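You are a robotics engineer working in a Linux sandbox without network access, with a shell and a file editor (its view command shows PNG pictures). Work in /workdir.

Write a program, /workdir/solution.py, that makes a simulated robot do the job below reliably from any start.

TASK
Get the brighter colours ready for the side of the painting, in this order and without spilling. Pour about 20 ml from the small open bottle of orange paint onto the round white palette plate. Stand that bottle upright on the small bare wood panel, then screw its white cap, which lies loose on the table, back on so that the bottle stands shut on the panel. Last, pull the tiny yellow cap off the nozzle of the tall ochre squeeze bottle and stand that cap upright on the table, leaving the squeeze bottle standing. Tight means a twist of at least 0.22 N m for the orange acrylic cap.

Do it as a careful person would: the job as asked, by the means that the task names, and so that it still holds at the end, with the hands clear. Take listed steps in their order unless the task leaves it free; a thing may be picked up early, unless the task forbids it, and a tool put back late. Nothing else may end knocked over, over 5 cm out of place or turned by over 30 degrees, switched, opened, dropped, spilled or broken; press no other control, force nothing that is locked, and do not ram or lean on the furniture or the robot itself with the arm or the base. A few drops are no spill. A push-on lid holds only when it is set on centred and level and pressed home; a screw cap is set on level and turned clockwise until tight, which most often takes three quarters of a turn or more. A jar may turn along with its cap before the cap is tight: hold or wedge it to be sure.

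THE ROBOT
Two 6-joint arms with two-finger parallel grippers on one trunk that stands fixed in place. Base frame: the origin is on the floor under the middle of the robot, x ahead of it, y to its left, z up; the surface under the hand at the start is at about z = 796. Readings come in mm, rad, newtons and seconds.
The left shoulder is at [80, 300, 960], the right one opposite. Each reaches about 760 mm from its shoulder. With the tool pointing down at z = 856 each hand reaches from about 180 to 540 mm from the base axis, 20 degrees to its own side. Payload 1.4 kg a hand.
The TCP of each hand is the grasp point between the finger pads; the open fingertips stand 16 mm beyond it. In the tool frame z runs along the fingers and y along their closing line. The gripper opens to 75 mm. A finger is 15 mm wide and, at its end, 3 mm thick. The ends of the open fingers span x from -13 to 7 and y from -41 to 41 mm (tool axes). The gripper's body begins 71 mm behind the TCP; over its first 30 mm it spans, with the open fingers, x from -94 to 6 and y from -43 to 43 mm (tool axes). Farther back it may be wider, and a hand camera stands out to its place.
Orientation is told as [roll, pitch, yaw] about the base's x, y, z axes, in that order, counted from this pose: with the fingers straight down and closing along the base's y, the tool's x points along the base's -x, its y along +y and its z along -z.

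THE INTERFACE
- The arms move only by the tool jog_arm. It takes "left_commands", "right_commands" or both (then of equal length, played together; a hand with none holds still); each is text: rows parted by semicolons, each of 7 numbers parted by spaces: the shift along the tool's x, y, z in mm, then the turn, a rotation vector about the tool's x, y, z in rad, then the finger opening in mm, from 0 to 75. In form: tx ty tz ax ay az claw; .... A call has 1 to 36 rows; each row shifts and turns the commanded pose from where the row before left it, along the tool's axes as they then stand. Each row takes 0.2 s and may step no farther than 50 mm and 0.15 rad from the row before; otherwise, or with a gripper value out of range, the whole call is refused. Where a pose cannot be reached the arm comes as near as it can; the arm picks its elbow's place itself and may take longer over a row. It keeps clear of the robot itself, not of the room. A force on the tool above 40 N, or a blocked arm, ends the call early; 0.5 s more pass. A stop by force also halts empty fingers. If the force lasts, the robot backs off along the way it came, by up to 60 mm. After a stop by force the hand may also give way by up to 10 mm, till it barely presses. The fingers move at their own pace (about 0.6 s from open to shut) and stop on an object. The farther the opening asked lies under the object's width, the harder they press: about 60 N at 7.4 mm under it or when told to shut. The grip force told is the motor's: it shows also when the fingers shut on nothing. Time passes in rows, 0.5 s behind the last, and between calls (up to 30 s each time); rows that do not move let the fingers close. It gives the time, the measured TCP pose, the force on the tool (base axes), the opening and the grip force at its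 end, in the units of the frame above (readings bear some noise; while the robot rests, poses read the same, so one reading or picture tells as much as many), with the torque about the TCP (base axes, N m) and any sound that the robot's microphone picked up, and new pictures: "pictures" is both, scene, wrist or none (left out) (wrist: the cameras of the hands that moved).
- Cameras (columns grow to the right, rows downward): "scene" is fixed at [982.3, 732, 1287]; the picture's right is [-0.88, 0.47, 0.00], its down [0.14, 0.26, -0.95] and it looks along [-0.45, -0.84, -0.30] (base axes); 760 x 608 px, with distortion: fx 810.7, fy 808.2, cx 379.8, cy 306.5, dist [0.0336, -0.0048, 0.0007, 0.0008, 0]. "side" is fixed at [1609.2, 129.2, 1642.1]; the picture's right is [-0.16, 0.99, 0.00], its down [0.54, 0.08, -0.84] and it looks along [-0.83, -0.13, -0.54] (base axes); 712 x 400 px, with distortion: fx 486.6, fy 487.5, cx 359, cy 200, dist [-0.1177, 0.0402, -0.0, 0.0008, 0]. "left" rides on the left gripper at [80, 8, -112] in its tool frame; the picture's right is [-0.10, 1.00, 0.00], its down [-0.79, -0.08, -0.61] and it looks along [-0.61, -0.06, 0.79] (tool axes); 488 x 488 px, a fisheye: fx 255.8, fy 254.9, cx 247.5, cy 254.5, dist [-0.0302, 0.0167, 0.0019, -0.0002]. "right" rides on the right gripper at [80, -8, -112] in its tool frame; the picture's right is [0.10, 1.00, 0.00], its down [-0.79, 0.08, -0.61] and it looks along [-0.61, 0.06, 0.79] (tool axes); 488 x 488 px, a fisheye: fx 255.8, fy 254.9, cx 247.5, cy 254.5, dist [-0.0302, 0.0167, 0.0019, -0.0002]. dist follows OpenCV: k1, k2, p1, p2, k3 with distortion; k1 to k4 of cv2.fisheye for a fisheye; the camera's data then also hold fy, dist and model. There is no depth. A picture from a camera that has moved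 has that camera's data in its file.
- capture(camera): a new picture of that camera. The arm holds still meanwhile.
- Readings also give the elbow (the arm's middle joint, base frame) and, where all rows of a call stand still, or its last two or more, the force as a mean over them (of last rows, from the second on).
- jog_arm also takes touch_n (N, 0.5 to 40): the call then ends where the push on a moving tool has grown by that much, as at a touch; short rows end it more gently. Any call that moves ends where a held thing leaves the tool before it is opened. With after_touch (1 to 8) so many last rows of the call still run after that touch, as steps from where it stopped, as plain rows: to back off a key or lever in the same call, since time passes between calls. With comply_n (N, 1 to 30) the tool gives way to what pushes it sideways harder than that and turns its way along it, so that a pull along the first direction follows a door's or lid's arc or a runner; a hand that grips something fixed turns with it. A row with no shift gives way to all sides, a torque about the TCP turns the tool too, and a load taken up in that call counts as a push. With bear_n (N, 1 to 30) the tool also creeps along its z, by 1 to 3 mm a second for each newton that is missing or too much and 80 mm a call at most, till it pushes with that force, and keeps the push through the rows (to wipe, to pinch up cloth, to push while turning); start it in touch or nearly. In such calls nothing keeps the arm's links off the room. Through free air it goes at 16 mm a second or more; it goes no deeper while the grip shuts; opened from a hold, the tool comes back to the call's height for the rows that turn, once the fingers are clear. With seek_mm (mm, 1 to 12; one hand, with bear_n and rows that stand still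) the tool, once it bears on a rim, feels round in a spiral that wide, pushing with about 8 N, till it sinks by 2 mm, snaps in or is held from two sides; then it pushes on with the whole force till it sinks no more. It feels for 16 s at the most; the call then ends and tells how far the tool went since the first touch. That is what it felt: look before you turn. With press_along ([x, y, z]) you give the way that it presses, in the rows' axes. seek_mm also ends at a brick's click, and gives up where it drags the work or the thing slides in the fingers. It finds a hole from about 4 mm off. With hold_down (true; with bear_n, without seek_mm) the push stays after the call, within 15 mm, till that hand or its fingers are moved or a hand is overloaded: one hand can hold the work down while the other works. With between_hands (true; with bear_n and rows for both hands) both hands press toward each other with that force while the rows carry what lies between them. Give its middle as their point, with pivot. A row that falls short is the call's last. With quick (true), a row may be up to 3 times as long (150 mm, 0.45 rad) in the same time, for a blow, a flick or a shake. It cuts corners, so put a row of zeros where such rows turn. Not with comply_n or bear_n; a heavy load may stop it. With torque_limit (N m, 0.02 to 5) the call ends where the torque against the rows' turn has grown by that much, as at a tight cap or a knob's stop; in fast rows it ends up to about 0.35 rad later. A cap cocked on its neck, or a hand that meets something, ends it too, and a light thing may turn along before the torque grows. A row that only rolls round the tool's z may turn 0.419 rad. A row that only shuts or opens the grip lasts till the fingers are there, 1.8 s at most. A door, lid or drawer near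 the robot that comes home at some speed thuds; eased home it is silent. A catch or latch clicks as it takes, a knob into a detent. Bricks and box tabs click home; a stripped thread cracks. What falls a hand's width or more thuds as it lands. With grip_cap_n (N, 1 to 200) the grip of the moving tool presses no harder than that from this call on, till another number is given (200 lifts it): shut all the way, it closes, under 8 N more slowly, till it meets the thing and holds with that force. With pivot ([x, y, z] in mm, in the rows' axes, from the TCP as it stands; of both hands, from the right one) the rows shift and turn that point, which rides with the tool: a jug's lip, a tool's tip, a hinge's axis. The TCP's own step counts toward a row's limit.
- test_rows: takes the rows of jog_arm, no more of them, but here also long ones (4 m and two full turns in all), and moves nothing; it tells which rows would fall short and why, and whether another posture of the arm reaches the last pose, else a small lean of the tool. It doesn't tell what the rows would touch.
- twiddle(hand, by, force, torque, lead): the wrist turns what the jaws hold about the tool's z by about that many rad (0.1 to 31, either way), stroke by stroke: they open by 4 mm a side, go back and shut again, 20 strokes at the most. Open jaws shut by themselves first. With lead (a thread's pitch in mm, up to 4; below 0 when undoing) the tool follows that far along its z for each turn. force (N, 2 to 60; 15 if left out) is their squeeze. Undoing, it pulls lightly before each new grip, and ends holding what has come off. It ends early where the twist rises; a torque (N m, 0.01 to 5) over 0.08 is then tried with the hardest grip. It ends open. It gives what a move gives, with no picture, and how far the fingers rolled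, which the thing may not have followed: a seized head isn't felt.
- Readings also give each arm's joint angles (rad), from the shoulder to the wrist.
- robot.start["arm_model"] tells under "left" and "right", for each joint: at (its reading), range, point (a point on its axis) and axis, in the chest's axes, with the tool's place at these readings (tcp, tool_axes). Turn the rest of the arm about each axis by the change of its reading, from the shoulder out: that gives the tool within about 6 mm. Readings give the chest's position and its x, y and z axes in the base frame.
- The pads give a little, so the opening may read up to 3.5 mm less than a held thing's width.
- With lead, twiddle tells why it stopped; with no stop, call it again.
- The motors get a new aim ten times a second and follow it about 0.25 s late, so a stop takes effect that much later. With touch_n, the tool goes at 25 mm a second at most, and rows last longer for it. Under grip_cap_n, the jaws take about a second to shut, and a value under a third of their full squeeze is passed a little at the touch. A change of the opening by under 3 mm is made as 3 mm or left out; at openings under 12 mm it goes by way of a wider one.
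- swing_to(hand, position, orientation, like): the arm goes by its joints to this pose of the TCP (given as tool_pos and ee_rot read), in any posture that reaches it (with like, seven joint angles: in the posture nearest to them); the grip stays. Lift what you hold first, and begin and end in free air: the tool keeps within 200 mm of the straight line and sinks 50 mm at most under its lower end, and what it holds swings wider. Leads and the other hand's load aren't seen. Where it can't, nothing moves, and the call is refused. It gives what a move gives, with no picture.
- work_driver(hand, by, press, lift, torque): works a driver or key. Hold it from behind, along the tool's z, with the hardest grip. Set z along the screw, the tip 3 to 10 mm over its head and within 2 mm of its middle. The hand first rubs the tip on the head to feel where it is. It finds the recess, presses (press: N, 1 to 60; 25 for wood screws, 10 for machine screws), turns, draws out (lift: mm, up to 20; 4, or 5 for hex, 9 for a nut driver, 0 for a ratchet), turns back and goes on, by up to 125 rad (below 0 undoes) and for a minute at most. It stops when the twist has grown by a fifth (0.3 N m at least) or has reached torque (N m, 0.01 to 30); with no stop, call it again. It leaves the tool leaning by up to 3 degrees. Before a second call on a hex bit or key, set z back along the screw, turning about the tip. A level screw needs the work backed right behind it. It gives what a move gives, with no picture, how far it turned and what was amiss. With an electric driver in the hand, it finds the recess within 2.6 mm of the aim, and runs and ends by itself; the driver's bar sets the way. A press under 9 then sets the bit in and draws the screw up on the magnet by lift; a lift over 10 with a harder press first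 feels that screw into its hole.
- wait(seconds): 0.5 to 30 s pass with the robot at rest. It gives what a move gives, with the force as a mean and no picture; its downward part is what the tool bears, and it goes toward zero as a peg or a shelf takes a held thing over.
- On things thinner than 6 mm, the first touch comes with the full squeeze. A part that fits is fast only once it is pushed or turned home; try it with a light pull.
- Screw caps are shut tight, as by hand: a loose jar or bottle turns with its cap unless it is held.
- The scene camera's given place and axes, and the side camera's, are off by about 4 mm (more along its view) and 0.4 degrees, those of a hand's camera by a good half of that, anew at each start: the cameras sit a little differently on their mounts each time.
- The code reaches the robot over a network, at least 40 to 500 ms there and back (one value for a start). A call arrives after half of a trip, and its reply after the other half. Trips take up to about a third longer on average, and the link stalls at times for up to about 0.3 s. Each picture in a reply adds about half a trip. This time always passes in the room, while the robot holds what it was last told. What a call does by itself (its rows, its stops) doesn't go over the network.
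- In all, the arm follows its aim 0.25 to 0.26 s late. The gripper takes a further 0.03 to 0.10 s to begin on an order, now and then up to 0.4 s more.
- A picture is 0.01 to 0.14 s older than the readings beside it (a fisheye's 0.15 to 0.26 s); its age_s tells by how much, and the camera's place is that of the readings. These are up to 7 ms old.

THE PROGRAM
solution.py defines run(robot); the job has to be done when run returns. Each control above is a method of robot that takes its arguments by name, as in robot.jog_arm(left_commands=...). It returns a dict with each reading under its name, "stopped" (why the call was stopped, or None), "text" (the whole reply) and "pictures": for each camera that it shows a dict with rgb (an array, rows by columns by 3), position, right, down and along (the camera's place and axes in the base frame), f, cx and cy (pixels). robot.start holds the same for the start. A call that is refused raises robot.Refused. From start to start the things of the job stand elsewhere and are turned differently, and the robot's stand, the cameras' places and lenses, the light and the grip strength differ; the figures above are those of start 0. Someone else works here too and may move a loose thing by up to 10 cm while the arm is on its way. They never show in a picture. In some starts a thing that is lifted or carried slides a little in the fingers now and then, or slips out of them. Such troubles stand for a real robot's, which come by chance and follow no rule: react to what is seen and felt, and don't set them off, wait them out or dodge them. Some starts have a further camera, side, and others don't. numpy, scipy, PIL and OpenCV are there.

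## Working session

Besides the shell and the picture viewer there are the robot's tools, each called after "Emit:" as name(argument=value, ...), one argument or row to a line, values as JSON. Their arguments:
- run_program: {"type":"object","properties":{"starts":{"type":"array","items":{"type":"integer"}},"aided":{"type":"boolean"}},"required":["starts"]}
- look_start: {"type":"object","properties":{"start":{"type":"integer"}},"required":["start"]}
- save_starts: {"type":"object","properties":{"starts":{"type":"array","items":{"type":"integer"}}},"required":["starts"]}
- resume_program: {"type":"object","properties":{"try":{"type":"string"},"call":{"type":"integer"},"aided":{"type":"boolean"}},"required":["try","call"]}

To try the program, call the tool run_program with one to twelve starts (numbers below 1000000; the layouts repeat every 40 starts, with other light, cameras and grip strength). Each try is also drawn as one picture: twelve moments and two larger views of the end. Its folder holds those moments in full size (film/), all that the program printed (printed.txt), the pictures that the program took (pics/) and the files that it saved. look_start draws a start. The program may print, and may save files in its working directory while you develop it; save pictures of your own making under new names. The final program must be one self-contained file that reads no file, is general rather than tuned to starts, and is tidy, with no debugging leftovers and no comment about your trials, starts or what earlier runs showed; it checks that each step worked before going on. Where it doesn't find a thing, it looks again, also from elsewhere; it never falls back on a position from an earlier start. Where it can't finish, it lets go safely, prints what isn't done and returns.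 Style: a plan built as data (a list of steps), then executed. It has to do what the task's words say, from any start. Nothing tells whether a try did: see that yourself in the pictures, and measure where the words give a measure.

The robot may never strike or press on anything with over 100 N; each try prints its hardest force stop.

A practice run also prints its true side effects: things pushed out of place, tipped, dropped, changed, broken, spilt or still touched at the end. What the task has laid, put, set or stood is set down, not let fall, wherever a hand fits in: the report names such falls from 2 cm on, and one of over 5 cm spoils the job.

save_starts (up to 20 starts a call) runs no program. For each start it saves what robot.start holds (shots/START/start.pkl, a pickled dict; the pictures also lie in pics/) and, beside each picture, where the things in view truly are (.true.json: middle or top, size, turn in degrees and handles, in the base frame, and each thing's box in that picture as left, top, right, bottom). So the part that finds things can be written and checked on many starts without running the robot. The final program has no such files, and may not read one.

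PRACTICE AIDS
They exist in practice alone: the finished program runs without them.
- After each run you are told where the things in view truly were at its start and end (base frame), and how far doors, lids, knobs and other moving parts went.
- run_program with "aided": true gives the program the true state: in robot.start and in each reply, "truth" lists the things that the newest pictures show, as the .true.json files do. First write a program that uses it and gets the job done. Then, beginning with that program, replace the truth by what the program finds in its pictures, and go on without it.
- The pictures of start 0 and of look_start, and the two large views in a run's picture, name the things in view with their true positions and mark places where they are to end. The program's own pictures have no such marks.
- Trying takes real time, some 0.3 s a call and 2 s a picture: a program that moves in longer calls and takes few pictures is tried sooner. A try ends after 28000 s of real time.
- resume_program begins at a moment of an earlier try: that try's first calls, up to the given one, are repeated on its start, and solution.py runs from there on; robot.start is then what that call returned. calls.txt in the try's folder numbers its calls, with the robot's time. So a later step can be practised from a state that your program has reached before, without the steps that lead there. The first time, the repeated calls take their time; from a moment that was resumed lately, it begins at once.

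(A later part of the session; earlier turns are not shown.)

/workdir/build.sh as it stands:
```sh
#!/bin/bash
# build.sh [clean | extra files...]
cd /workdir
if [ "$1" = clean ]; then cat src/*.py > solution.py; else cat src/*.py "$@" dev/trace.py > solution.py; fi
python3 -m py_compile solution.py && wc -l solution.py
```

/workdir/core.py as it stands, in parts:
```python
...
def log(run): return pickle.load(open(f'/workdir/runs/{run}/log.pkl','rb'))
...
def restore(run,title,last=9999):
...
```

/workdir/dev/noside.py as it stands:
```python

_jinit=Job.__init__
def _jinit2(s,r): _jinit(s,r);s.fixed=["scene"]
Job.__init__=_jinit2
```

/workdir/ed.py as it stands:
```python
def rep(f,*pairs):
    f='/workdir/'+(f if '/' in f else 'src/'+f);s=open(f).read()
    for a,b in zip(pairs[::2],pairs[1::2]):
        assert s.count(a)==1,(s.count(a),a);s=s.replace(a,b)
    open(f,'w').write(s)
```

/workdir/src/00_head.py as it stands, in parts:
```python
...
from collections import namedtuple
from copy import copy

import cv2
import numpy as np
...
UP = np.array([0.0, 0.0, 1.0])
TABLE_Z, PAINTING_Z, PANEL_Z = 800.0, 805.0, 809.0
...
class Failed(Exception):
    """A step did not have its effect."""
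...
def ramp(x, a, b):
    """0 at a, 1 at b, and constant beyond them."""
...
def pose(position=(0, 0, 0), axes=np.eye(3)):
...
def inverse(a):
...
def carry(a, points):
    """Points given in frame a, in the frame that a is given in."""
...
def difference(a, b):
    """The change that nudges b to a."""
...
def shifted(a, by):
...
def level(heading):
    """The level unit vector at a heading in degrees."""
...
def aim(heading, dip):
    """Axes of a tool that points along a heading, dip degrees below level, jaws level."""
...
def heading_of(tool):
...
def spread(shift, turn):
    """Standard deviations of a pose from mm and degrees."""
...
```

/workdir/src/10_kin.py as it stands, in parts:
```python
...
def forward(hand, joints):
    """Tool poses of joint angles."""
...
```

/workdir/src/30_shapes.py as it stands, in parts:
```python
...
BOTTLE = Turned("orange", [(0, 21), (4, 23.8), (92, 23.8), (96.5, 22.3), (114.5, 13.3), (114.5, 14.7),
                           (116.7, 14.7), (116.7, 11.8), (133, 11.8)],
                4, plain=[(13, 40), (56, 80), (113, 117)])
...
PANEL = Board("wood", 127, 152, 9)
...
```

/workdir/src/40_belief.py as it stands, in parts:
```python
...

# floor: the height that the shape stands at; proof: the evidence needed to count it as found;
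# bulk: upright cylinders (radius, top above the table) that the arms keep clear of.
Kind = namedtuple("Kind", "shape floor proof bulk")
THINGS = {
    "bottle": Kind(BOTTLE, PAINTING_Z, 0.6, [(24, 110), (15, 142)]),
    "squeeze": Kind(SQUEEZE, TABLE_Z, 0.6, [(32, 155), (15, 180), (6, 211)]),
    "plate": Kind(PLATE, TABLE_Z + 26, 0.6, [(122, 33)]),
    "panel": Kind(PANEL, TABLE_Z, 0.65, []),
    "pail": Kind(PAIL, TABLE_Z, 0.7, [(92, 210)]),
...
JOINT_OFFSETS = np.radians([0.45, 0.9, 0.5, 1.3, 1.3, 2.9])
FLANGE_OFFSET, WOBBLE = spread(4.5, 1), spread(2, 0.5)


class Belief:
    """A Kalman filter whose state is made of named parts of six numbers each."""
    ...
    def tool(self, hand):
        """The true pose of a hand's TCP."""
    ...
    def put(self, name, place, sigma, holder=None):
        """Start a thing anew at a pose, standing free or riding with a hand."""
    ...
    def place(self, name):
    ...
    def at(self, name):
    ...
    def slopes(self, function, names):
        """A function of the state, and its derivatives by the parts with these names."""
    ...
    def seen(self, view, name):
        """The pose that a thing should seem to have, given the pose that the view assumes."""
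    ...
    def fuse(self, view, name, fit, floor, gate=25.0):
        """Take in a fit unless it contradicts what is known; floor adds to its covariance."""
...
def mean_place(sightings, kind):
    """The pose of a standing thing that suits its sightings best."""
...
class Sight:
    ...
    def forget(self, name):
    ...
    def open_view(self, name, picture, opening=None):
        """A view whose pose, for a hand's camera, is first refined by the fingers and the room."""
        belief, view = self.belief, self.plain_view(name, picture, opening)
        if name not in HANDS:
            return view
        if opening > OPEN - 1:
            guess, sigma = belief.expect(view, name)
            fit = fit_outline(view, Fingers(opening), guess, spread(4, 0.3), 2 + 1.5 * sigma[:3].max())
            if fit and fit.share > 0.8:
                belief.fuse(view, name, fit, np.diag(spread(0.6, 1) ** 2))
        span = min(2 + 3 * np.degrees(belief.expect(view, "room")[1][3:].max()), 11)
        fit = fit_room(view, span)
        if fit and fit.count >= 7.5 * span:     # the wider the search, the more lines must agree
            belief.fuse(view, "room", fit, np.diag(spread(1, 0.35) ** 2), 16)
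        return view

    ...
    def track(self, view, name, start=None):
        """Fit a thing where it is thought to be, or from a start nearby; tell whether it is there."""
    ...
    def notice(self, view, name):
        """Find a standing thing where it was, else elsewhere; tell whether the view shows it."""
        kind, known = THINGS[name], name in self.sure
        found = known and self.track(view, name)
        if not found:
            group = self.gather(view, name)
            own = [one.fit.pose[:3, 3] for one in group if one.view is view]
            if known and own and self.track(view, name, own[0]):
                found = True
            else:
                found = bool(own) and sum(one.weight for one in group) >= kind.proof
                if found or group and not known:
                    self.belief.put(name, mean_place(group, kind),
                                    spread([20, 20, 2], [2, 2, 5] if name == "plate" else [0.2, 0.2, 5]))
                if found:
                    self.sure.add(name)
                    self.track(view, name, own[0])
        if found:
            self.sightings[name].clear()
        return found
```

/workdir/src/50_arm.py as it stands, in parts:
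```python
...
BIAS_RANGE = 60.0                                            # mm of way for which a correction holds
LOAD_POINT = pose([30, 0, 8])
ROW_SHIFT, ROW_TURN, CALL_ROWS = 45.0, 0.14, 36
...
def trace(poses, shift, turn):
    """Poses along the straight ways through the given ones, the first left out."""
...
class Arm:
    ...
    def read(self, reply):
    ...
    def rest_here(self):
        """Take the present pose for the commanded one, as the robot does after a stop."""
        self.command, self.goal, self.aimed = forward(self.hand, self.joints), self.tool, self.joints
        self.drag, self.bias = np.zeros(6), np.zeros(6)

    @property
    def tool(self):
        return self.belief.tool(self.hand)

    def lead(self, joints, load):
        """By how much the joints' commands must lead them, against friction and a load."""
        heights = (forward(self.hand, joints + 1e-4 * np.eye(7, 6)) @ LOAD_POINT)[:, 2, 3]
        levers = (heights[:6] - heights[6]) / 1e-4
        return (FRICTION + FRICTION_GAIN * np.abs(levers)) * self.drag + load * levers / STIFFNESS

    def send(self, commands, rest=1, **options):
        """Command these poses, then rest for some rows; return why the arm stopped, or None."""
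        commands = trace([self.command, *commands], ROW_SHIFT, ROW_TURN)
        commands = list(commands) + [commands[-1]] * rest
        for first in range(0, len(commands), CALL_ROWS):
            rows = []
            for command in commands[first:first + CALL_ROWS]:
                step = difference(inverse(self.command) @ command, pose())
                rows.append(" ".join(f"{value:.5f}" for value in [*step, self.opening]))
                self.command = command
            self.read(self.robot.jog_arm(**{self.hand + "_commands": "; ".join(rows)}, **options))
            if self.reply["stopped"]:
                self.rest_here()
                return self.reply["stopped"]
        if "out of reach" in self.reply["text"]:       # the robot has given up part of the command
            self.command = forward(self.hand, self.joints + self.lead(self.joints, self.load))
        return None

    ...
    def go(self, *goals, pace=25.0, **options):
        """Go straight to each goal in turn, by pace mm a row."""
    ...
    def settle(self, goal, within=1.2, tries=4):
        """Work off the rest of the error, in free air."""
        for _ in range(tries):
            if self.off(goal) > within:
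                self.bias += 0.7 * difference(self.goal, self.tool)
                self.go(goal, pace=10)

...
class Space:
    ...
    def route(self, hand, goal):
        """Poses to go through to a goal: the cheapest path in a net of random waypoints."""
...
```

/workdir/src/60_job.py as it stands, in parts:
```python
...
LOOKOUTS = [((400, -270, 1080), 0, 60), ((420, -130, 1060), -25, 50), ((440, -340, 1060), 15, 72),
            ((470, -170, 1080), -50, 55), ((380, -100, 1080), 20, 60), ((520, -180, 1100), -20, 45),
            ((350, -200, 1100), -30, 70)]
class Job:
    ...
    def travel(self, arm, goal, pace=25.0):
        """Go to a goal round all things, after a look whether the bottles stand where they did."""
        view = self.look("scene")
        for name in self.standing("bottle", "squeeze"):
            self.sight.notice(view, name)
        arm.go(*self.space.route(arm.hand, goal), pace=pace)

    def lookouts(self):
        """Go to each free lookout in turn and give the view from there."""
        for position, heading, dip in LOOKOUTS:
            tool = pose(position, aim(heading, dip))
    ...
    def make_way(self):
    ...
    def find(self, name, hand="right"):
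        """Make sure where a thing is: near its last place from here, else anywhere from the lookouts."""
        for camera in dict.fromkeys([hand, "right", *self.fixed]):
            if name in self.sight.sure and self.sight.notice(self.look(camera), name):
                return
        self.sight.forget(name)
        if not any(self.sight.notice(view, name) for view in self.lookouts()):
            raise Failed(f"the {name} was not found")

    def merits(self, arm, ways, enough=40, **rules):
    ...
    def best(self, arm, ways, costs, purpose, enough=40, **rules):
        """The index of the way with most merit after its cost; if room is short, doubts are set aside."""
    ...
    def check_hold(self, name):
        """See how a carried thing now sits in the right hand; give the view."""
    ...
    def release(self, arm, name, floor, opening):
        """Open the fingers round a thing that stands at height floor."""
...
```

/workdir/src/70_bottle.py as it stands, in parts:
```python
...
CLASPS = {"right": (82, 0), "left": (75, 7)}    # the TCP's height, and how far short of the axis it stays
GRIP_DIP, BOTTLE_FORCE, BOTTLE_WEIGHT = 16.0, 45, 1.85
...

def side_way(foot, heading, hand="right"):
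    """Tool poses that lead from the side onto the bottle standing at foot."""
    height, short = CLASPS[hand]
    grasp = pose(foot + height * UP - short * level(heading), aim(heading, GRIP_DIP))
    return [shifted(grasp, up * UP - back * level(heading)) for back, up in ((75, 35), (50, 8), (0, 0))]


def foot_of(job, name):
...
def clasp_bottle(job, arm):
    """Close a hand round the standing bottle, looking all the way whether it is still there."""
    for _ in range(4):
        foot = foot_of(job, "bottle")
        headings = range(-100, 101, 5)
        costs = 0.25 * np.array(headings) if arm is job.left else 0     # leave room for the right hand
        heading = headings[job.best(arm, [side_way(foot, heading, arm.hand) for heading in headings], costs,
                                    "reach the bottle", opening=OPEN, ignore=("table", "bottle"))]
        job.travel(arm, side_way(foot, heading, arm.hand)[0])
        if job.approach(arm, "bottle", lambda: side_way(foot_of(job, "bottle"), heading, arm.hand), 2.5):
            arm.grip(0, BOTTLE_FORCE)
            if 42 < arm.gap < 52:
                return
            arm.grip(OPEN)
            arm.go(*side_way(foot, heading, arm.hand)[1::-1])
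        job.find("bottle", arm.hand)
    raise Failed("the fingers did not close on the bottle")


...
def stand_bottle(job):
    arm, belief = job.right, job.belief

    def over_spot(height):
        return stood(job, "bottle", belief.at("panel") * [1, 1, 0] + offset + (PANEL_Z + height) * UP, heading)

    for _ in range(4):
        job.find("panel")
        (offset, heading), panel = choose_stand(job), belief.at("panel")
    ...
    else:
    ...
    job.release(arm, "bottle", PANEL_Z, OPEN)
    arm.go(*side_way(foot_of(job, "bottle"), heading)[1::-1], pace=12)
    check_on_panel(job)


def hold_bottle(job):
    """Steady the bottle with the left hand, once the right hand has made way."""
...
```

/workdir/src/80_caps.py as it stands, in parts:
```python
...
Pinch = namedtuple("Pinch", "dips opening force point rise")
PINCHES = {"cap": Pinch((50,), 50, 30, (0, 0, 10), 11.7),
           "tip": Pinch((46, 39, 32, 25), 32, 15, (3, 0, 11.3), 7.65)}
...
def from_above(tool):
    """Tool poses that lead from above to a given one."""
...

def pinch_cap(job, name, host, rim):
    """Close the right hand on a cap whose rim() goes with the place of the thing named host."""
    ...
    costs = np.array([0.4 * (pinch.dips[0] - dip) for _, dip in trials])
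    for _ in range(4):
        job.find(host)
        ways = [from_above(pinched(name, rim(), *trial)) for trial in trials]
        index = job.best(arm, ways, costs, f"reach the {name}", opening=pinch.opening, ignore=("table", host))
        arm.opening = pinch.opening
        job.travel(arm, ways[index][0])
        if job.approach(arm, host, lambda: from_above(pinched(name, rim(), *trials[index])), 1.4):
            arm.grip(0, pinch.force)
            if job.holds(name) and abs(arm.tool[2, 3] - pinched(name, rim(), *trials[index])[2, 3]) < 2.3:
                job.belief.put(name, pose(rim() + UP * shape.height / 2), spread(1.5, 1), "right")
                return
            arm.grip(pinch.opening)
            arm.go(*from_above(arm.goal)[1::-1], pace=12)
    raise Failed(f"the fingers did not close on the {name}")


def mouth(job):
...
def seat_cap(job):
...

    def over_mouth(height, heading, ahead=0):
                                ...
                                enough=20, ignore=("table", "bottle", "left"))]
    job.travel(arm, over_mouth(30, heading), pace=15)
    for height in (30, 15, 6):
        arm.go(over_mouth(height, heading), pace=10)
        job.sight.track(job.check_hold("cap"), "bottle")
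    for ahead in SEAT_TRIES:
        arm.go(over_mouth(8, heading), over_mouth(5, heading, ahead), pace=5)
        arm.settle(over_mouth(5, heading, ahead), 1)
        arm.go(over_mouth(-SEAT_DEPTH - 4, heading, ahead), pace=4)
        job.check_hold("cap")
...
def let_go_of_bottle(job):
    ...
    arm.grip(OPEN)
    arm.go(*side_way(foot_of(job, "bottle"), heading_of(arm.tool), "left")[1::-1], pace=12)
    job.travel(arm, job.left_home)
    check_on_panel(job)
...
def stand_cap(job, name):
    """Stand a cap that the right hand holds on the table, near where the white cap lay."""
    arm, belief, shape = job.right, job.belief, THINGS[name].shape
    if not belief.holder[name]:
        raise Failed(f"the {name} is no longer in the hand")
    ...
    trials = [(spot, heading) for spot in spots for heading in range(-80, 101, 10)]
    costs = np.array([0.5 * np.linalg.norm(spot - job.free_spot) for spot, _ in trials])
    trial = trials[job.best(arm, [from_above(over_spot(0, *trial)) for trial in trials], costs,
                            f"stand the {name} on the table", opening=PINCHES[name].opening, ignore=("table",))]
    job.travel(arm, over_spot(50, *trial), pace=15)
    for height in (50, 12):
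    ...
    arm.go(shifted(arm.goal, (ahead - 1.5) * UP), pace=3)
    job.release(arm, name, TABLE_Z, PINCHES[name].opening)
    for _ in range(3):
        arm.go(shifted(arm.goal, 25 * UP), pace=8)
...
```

```bash
cd /workdir; cp -r src src_bak30; cat > e80.py <<'E'
from ed import rep
rep('50_arm.py',
'''LOAD_POINT = pose([30, 0, 8])''',
'''BIAS_LIMIT = spread(7, 1.7)                                  # an error beyond that is a touch
LAG_LIMIT = spread(12, 2.3)                                  # beyond that, the command has been lost track of
LOAD_POINT = pose([30, 0, 8])''',
'''        self.command, self.goal, self.aimed = forward(self.hand, self.joints), self.tool, self.joints
        self.drag, self.bias = np.zeros(6), np.zeros(6)
''',
'''        self.goal, self.aimed, self.load = self.tool, self.joints, 0 if self.emptied else self.load
        self.drag, self.bias = np.zeros(6), np.zeros(6)
        self.infer_command()

    def infer_command(self):
        """Work out from the readings which pose the robot is commanding."""
        self.command = forward(self.hand, self.joints + self.lead(self.joints, self.load))
''',
'''        return self.belief.tool(self.hand)

''',
'''        return self.belief.tool(self.hand)

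    @property
    def lag(self):
        """By how much the readings fall short of those aimed at."""
        return difference(forward(self.hand, self.aimed), forward(self.hand, self.joints))

''',
'''            self.command = forward(self.hand, self.joints + self.lead(self.joints, self.load))
        return None''',
'''            self.infer_command()
        return None''',
'''                self.bias += 0.7 * difference(self.goal, self.tool)
''',
'''                self.bias = np.clip(0.3 * self.bias + 0.7 * self.lag, -BIAS_LIMIT, BIAS_LIMIT)
''')
rep('60_job.py',
'''        arm.go(*self.space.route(arm.hand, goal), pace=pace)
''',
'''        arm.go(*self.space.route(arm.hand, goal), pace=pace)
        if (np.abs(arm.lag) > LAG_LIMIT).any():
            arm.infer_command()
            arm.go(goal, pace=10)
''',
'''        """Make sure where a thing is: near its last place from here, else anywhere from the lookouts."""
''',
'''        """Make sure where a thing is: near its last place, from here or the lookouts, else anywhere."""
''',
'''        self.sight.forget(name)
        if not any(self.sight.notice(view, name) for view in self.lookouts()):
            raise Failed(f"the {name} was not found")
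''',
'''        for count in (3, len(LOOKOUTS)):
            for view in islice(self.lookouts(), count):
                if self.sight.notice(view, name):
                    return
            self.sight.forget(name)
        raise Failed(f"the {name} was not found")
''')
rep('00_head.py','from copy import copy\n','from copy import copy\nfrom itertools import islice\n')
rep('40_belief.py',
'''            belief.fuse(view, "room", fit, np.diag(spread(1, 0.35) ** 2), 16)
''',
'''            belief.fuse(view, "room", fit, np.diag(ROOM_ERRORS[name] ** 2), 16)
''',
'''FLANGE_OFFSET, WOBBLE = spread(4.5, 1), spread(2, 0.5)
''',
'''FLANGE_OFFSET, WOBBLE = spread(4.5, 1), spread(2, 0.5)
# The left camera looks across the table, where the loose things' edges mislead about the heading.
ROOM_ERRORS = {"right": spread(1, 0.35), "left": spread(1, [0.5, 0.5, 3])}
''')
rep('70_bottle.py',
'''def side_way(foot, heading, hand="right"):
    """Tool poses that lead from the side onto the bottle standing at foot."""
    height, short = CLASPS[hand]
    grasp = pose(foot + height * UP - short * level(heading), aim(heading, GRIP_DIP))
    return [shifted(grasp, up * UP - back * level(heading)) for back, up in ((75, 35), (50, 8), (0, 0))]
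''',
'''def from_behind(tool):
    """Tool poses that lead from behind to a given one."""
    back = -level(heading_of(tool))
    return [shifted(tool, 35 * UP + 75 * back), shifted(tool, 8 * UP + 50 * back), tool]


def side_way(foot, heading, hand):
    """Tool poses that lead from the side onto the bottle standing at foot."""
    height, short = CLASPS[hand]
    return from_behind(pose(foot + height * UP - short * level(heading), aim(heading, GRIP_DIP)))
''',
'''            arm.go(*side_way(foot, heading, arm.hand)[1::-1])
''',
'''            arm.go(*from_behind(arm.goal)[1::-1])
''',
'''side_way(foot_of(job, "bottle"), heading)[1::-1]''','''side_way(foot_of(job, "bottle"), heading, "right")[1::-1]''')
rep('80_caps.py',
'''Pinch((50,), 50, 30,''','''Pinch((50,), 46, 30,''',
'''def pinch_cap(job, name, host, rim):''',
'''def panel_costs(job, ways, opening):
    """For each way: a cost that grows as a fingertip ends nearer to the panel."""
    tips = [(5, side * (opening / 2 + 2), 12) for side in (1, -1)]
    beyond = [np.abs(carry(inverse(job.belief.place("panel")) @ way[-1], tips)) - PANEL.corners[0] for way in ways]
    return 70 * ramp(np.linalg.norm(np.maximum(beyond, 0), axis=-1).min(1), 14, 0)


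def pinch_cap(job, name, host, rim):''',
'''        index = job.best(arm, ways, costs, f"reach the {name}", opening=pinch.opening, ignore=("table", host))
''',
'''        index = job.best(arm, ways, costs + panel_costs(job, ways, pinch.opening), f"reach the {name}",
                         opening=pinch.opening, ignore=("table", host))
''',
'''            arm.go(*from_above(arm.goal)[1::-1], pace=12)
    raise Failed(f"the fingers did not close on the {name}")''',
'''            arm.go(*from_above(arm.goal)[1::-1], pace=12)
            costs += [20 * (abs(heading - trials[index][0]) < 15) for heading, _ in trials]
    raise Failed(f"the fingers did not close on the {name}")''',
'''    job.travel(arm, over_mouth(30, heading), pace=15)
    for height in (30, 15, 6):
        arm.go(over_mouth(height, heading), pace=10)
        job.sight.track(job.check_hold("cap"), "bottle")
''',
'''    job.travel(arm, over_mouth(30, heading), pace=15)
    for height in (30, 30, 15, 6):
        arm.go(over_mouth(height, heading), pace=10)
        if not job.sight.notice(job.check_hold("cap"), "bottle"):
            arm.go(over_mouth(30, heading), pace=10)
            job.find("bottle")
            raise Failed("the bottle was not seen under the cap")
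''',
'''    arm.go(*side_way(foot_of(job, "bottle"), heading_of(arm.tool), "left")[1::-1], pace=12)
''',
'''    arm.go(*from_behind(arm.tool)[1::-1], pace=12)
''',
'''    costs = np.array([0.5 * np.linalg.norm(spot - job.free_spot) for spot, _ in trials])
    trial = trials[job.best(arm, [from_above(over_spot(0, *trial)) for trial in trials], costs,
                            f"stand the {name} on the table", opening=PINCHES[name].opening, ignore=("table",))]
''',
'''    ways = [from_above(over_spot(0, *trial)) for trial in trials]
    costs = panel_costs(job, ways, opening) + [0.5 * np.linalg.norm(spot - job.free_spot) for spot, _ in trials]
    trial = trials[job.best(arm, ways, costs, f"stand the {name} on the table", opening=opening, ignore=("table",))]
''',
'''    arm, belief, shape = job.right, job.belief, THINGS[name].shape
    if not belief.holder[name]:''',
'''    arm, belief, shape, opening = job.right, job.belief, THINGS[name].shape, PINCHES[name].opening
    if not belief.holder[name]:''',
'''    job.release(arm, name, TABLE_Z, PINCHES[name].opening)
    for _ in range(3):''',
'''    job.release(arm, name, TABLE_Z, opening)
    for _ in range(3):''')
E
python3 e80.py
cat > t74.py <<'E'
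import core
from core import *
import glob,os
# how often does the right camera confirm the bottle while seating, at each height
for d in sorted(glob.glob('runs/02[4-9]_*/trace.txt')+glob.glob('runs/030_*/trace.txt')):
    t=open(d).read()
    if '== set the white' not in t: continue
    p=t.split('== set the white')[1].split('-- err')[0]
    print(d[5:17],[l.split()[5]+('R' if 'REJ' in l else '') for l in p.split('\n') if 'right bottle' in l],end='; ')
E
python3 t74.py
```

```text
024_start202 ['0.93', '0.94', '0.90']; 024_start218 ['0.92', '0.94', '0.87']; 024_start220 ['0.94', '0.95', '0.89']; 024_start223 ['0.88', '0.89', '0.78']; 024_start224 ['0.85', '0.80', '0.76']; 024_start226 ['0.93', '0.95', '0.86']; 024_start228 ['0.94', '0.98', '0.95']; 024_start229 ['0.90', '0.89', '0.87']; 024_start231 ['0.88', '0.93', '0.85']; 024_start234 ['0.96', '0.96', '0.83']; 024_start235 ['1.00', '1.00', '0.93']; 024_start239 ['0.87', '0.89', '0.81']; 025_start241 ['0.99', '0.99', '0.93']; 025_start242 ['0.92', '0.93', '0.88']; 025_start243 ['0.97', '0.97', '0.84']; 025_start246 ['0.97', '0.96', '0.89']; 025_start247 ['0.95', '0.95', '0.88']; 025_start252 ['0.96', '0.97', '0.89']; 025_start255 ['0.88', '0.90', '0.79']; 025_start264 ['0.92', '0.92', '0.82']; 025_start268 ['0.94', '0.94', '0.87']; 025_start276 ['0.85', '0.85', '0.76']; 025_start304 ['0.80', '0.83', '0.73']; 027_start247 ['0.96', '0.93', '0.84', '0.88', '0.81', '0.79', '0.81', '0.88', '0.81', '0.87', '0.80']; 028_start320 ['0.87', '0.89', '0.80']; 028_start321 ['0.98', '0.98', '0.90']; 028_start325 ['0.91', '0.83', '0.73']; 028_start327 ['0.92', '0.92', '0.88']; 028_start329 ['0.82', '0.87', '0.83']; 028_start330 ['0.89', '0.93', '0.89']; 028_start332 ['0.97', '0.98', '0.93']; 028_start333 ['0.88', '0.86', '0.80']; 028_start337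 ['0.95', '0.97', '0.90']; 028_start338 ['0.88', '0.93', '0.86']; 028_start339 ['0.86', '0.89', '0.80']; 028_start344 ['0.87', '0.80', '0.73']; 030_start364 ['0.93', '0.93', '0.85']; 030_start368 ['0.92', '0.98', '0.89']; 030_start374 ['0.97', '1.00', '0.92']; 030_start376 ['0.99', '0.98', '0.92']; 030_start380 ['0.89', '0.88', '0.85']; 030_start381 []; 030_start382 ['0.86', '0.85', '0.78']; 030_start383 ['0.94', '0.96', '0.87']; 030_start384 ['0.85', '0.84', '0.80']; 030_start385 ['0.91', '0.92', '0.80']; 030_start387 ['0.90', '0.93', '0.90']; 030_start388 ['1.00', '0.99', '0.93']; 
```

```bash
cd /workdir; cat > e81.py <<'E'
from ed import rep
rep('80_caps.py',
'''    job.travel(arm, over_mouth(30, heading), pace=15)
    for height in (30, 30, 15, 6):
        arm.go(over_mouth(height, heading), pace=10)
        if not job.sight.notice(job.check_hold("cap"), "bottle"):
            arm.go(over_mouth(30, heading), pace=10)
            job.find("bottle")
            raise Failed("the bottle was not seen under the cap")
''',
'''    for _ in range(4):
        bottle = mouth(job)
        job.travel(arm, over_mouth(30, heading), pace=15)
        if not job.sight.notice(job.check_hold("cap"), "bottle"):
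            job.make_way()
            job.find("bottle")
        elif np.linalg.norm(mouth(job) - bottle) < 12:
            break
    else:
        raise Failed("the bottle was not under the cap")
    for height in (15, 6):
        arm.go(over_mouth(height, heading), pace=10)
        job.sight.track(job.check_hold("cap"), "bottle")
''')
rep('40_belief.py',
'''# floor: the height that the shape stands at; proof: the evidence needed to count it as found;
# bulk: upright cylinders (radius, top above the table) that the arms keep clear of.
Kind = namedtuple("Kind", "shape floor proof bulk")
THINGS = {
    "bottle": Kind(BOTTLE, PAINTING_Z, 0.6, [(24, 110), (15, 142)]),
''',
'''# floor: the height that the shape stands at; proof: the evidence needed to count it as found;
# bulk: upright cylinders (radius, top above the table) that the arms keep clear of;
# sigma: how far off it may be when newly found.
Kind = namedtuple("Kind", "shape floor proof bulk sigma", defaults=[spread([20, 20, 2], [0.2, 0.2, 5])])
THINGS = {
    "bottle": Kind(BOTTLE, PAINTING_Z, 0.6, [(24, 110), (15, 142)], spread([20, 20, 3.5], [0.2, 0.2, 5])),
''',
'''0.6, [(122, 33)]),''','''0.6, [(122, 33)], spread([20, 20, 2], [2, 2, 5])),''',
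'''                    self.belief.put(name, mean_place(group, kind),
                                    spread([20, 20, 2], [2, 2, 5] if name == "plate" else [0.2, 0.2, 5]))
''',
'''                    self.belief.put(name, mean_place(group, kind), kind.sigma)
''')
E
python3 e81.py
cat > t75.py <<'E'
import core
from core import *
import glob,os
# left arm's first sight of the bottle with the new room floor
res=[]
f0=Belief.fuse
for d in sorted(glob.glob('runs/028_*/log.pkl')+glob.glob('runs/030_*/log.pkl')):
    run=d.split('/')[1];row=[]
    for fl in (spread(1,.35),spread(1,[.5,.5,3])):
        core.ROOM_ERRORS['left']=fl
        j=restore(run,'hold');out=[]
        def f(s,view,name,fit,floor,gate=25.):
            if view.name=='left' and name=='bottle':
                miss,J=s.slopes(lambda:difference(s.seen(view,name),fit.pose),(view.name,name,None))
                out.append((miss[:3].round(),round(miss@inverse(J@s.cov@J.T+inverse(fit.information)+floor)@miss,1)));raise Stop
            return f0(s,view,name,fit,floor,gate)
        Belief.fuse=f
        try: hold_bottle(j)
        except (Stop,Failed) as e: pass
        row+=out
    print(run,*row,flush=True)
E
timeout 560 python3 t75.py
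```

```text
028_start320 (array([-5.,  4.,  2.]), np.float64(1.4)) (array([-2.,  6.,  2.]), np.float64(1.2))
028_start321 (array([-1.,  1., -2.]), np.float64(0.2)) (array([ 2.,  1., -2.]), np.float64(0.3))
028_start325 (array([-32.,   5.,   1.]), np.float64(24.2)) (array([-29.,   6.,   2.]), np.float64(15.8))
028_start327 (array([ 12.,   4., -12.]), np.float64(4.7)) (array([ 12.,   4., -13.]), np.float64(4.0))
028_start329 (array([-8.,  6., -4.]), np.float64(2.6)) (array([-9.,  6., -4.]), np.float64(2.4))
028_start330 (array([-22.,   3.,   2.]), np.float64(14.5)) (array([-19.,   6.,   3.]), np.float64(7.7))
028_start332 (array([-23., -14.,  -4.]), np.float64(13.4)) (array([-14., -12.,  -2.]), np.float64(4.9))
028_start333 (array([-1.,  4., -1.]), np.float64(0.4)) (array([4., 4., 0.]), np.float64(0.6))
028_start337 (array([16., 11., -0.]), np.float64(6.7)) (array([16., 11., -1.]), np.float64(4.7))
028_start338 (array([12., -5., -3.]), np.float64(4.7)) (array([ 4., -5., -5.]), np.float64(1.6))
028_start339 (array([-1.,  7., -9.]), np.float64(1.7)) (array([ -4.,   6., -10.]), np.float64(1.9))
028_start344 (array([-0., 12., -4.]), np.float64(2.8)) (array([ 1., 13., -5.]), np.float64(3.1))
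030_start364 (array([15., 12., -7.]), np.float64(7.3)) (array([13., 11., -8.]), np.float64(5.4))
030_start368 (array([-5., -8., -4.]), np.float64(2.0)) (array([ 0., -8., -3.]), np.float64(1.8))
030_start374 (array([-17.,  -1.,   0.]), np.float64(6.2)) (array([-5.,  0.,  2.]), np.float64(0.6))
030_start376 (array([11.,  1., -6.]), np.float64(3.4)) (array([13.,  2., -7.]), np.float64(3.2))
030_start380 (array([-5., -6., -4.]), np.float64(1.5)) (array([-4., -6., -3.]), np.float64(1.1))
030_start381 (array([-41.,  -5.,  -2.]), np.float64(35.4)) (array([-28.,  -2.,   0.]), np.float64(13.4))
030_start382 (array([-17.,  -5.,  -8.]), np.float64(5.9)) (array([-18.,  -7.,  -6.]), np.float64(6.7))
030_start383 (array([11.,  7., -3.]), np.float64(3.5)) (array([10.,  7., -4.]), np.float64(2.4))
030_start384 (array([-0.,  6., -4.]), np.float64(1.1)) (array([ 2.,  8., -5.]), np.float64(1.5))
030_start385 (array([-3.,  8., -1.]), np.float64(1.6)) (array([-1.,  9., -1.]), np.float64(1.7))
030_start387 (array([-13.,   7.,  -7.]), np.float64(5.7)) (array([-11.,   8.,  -7.]), np.float64(4.1))
030_start388
```

```bash
cd /workdir; ./build.sh dev/noside.py; python3 -c "import solution"
```

```text
1937 solution.py
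```

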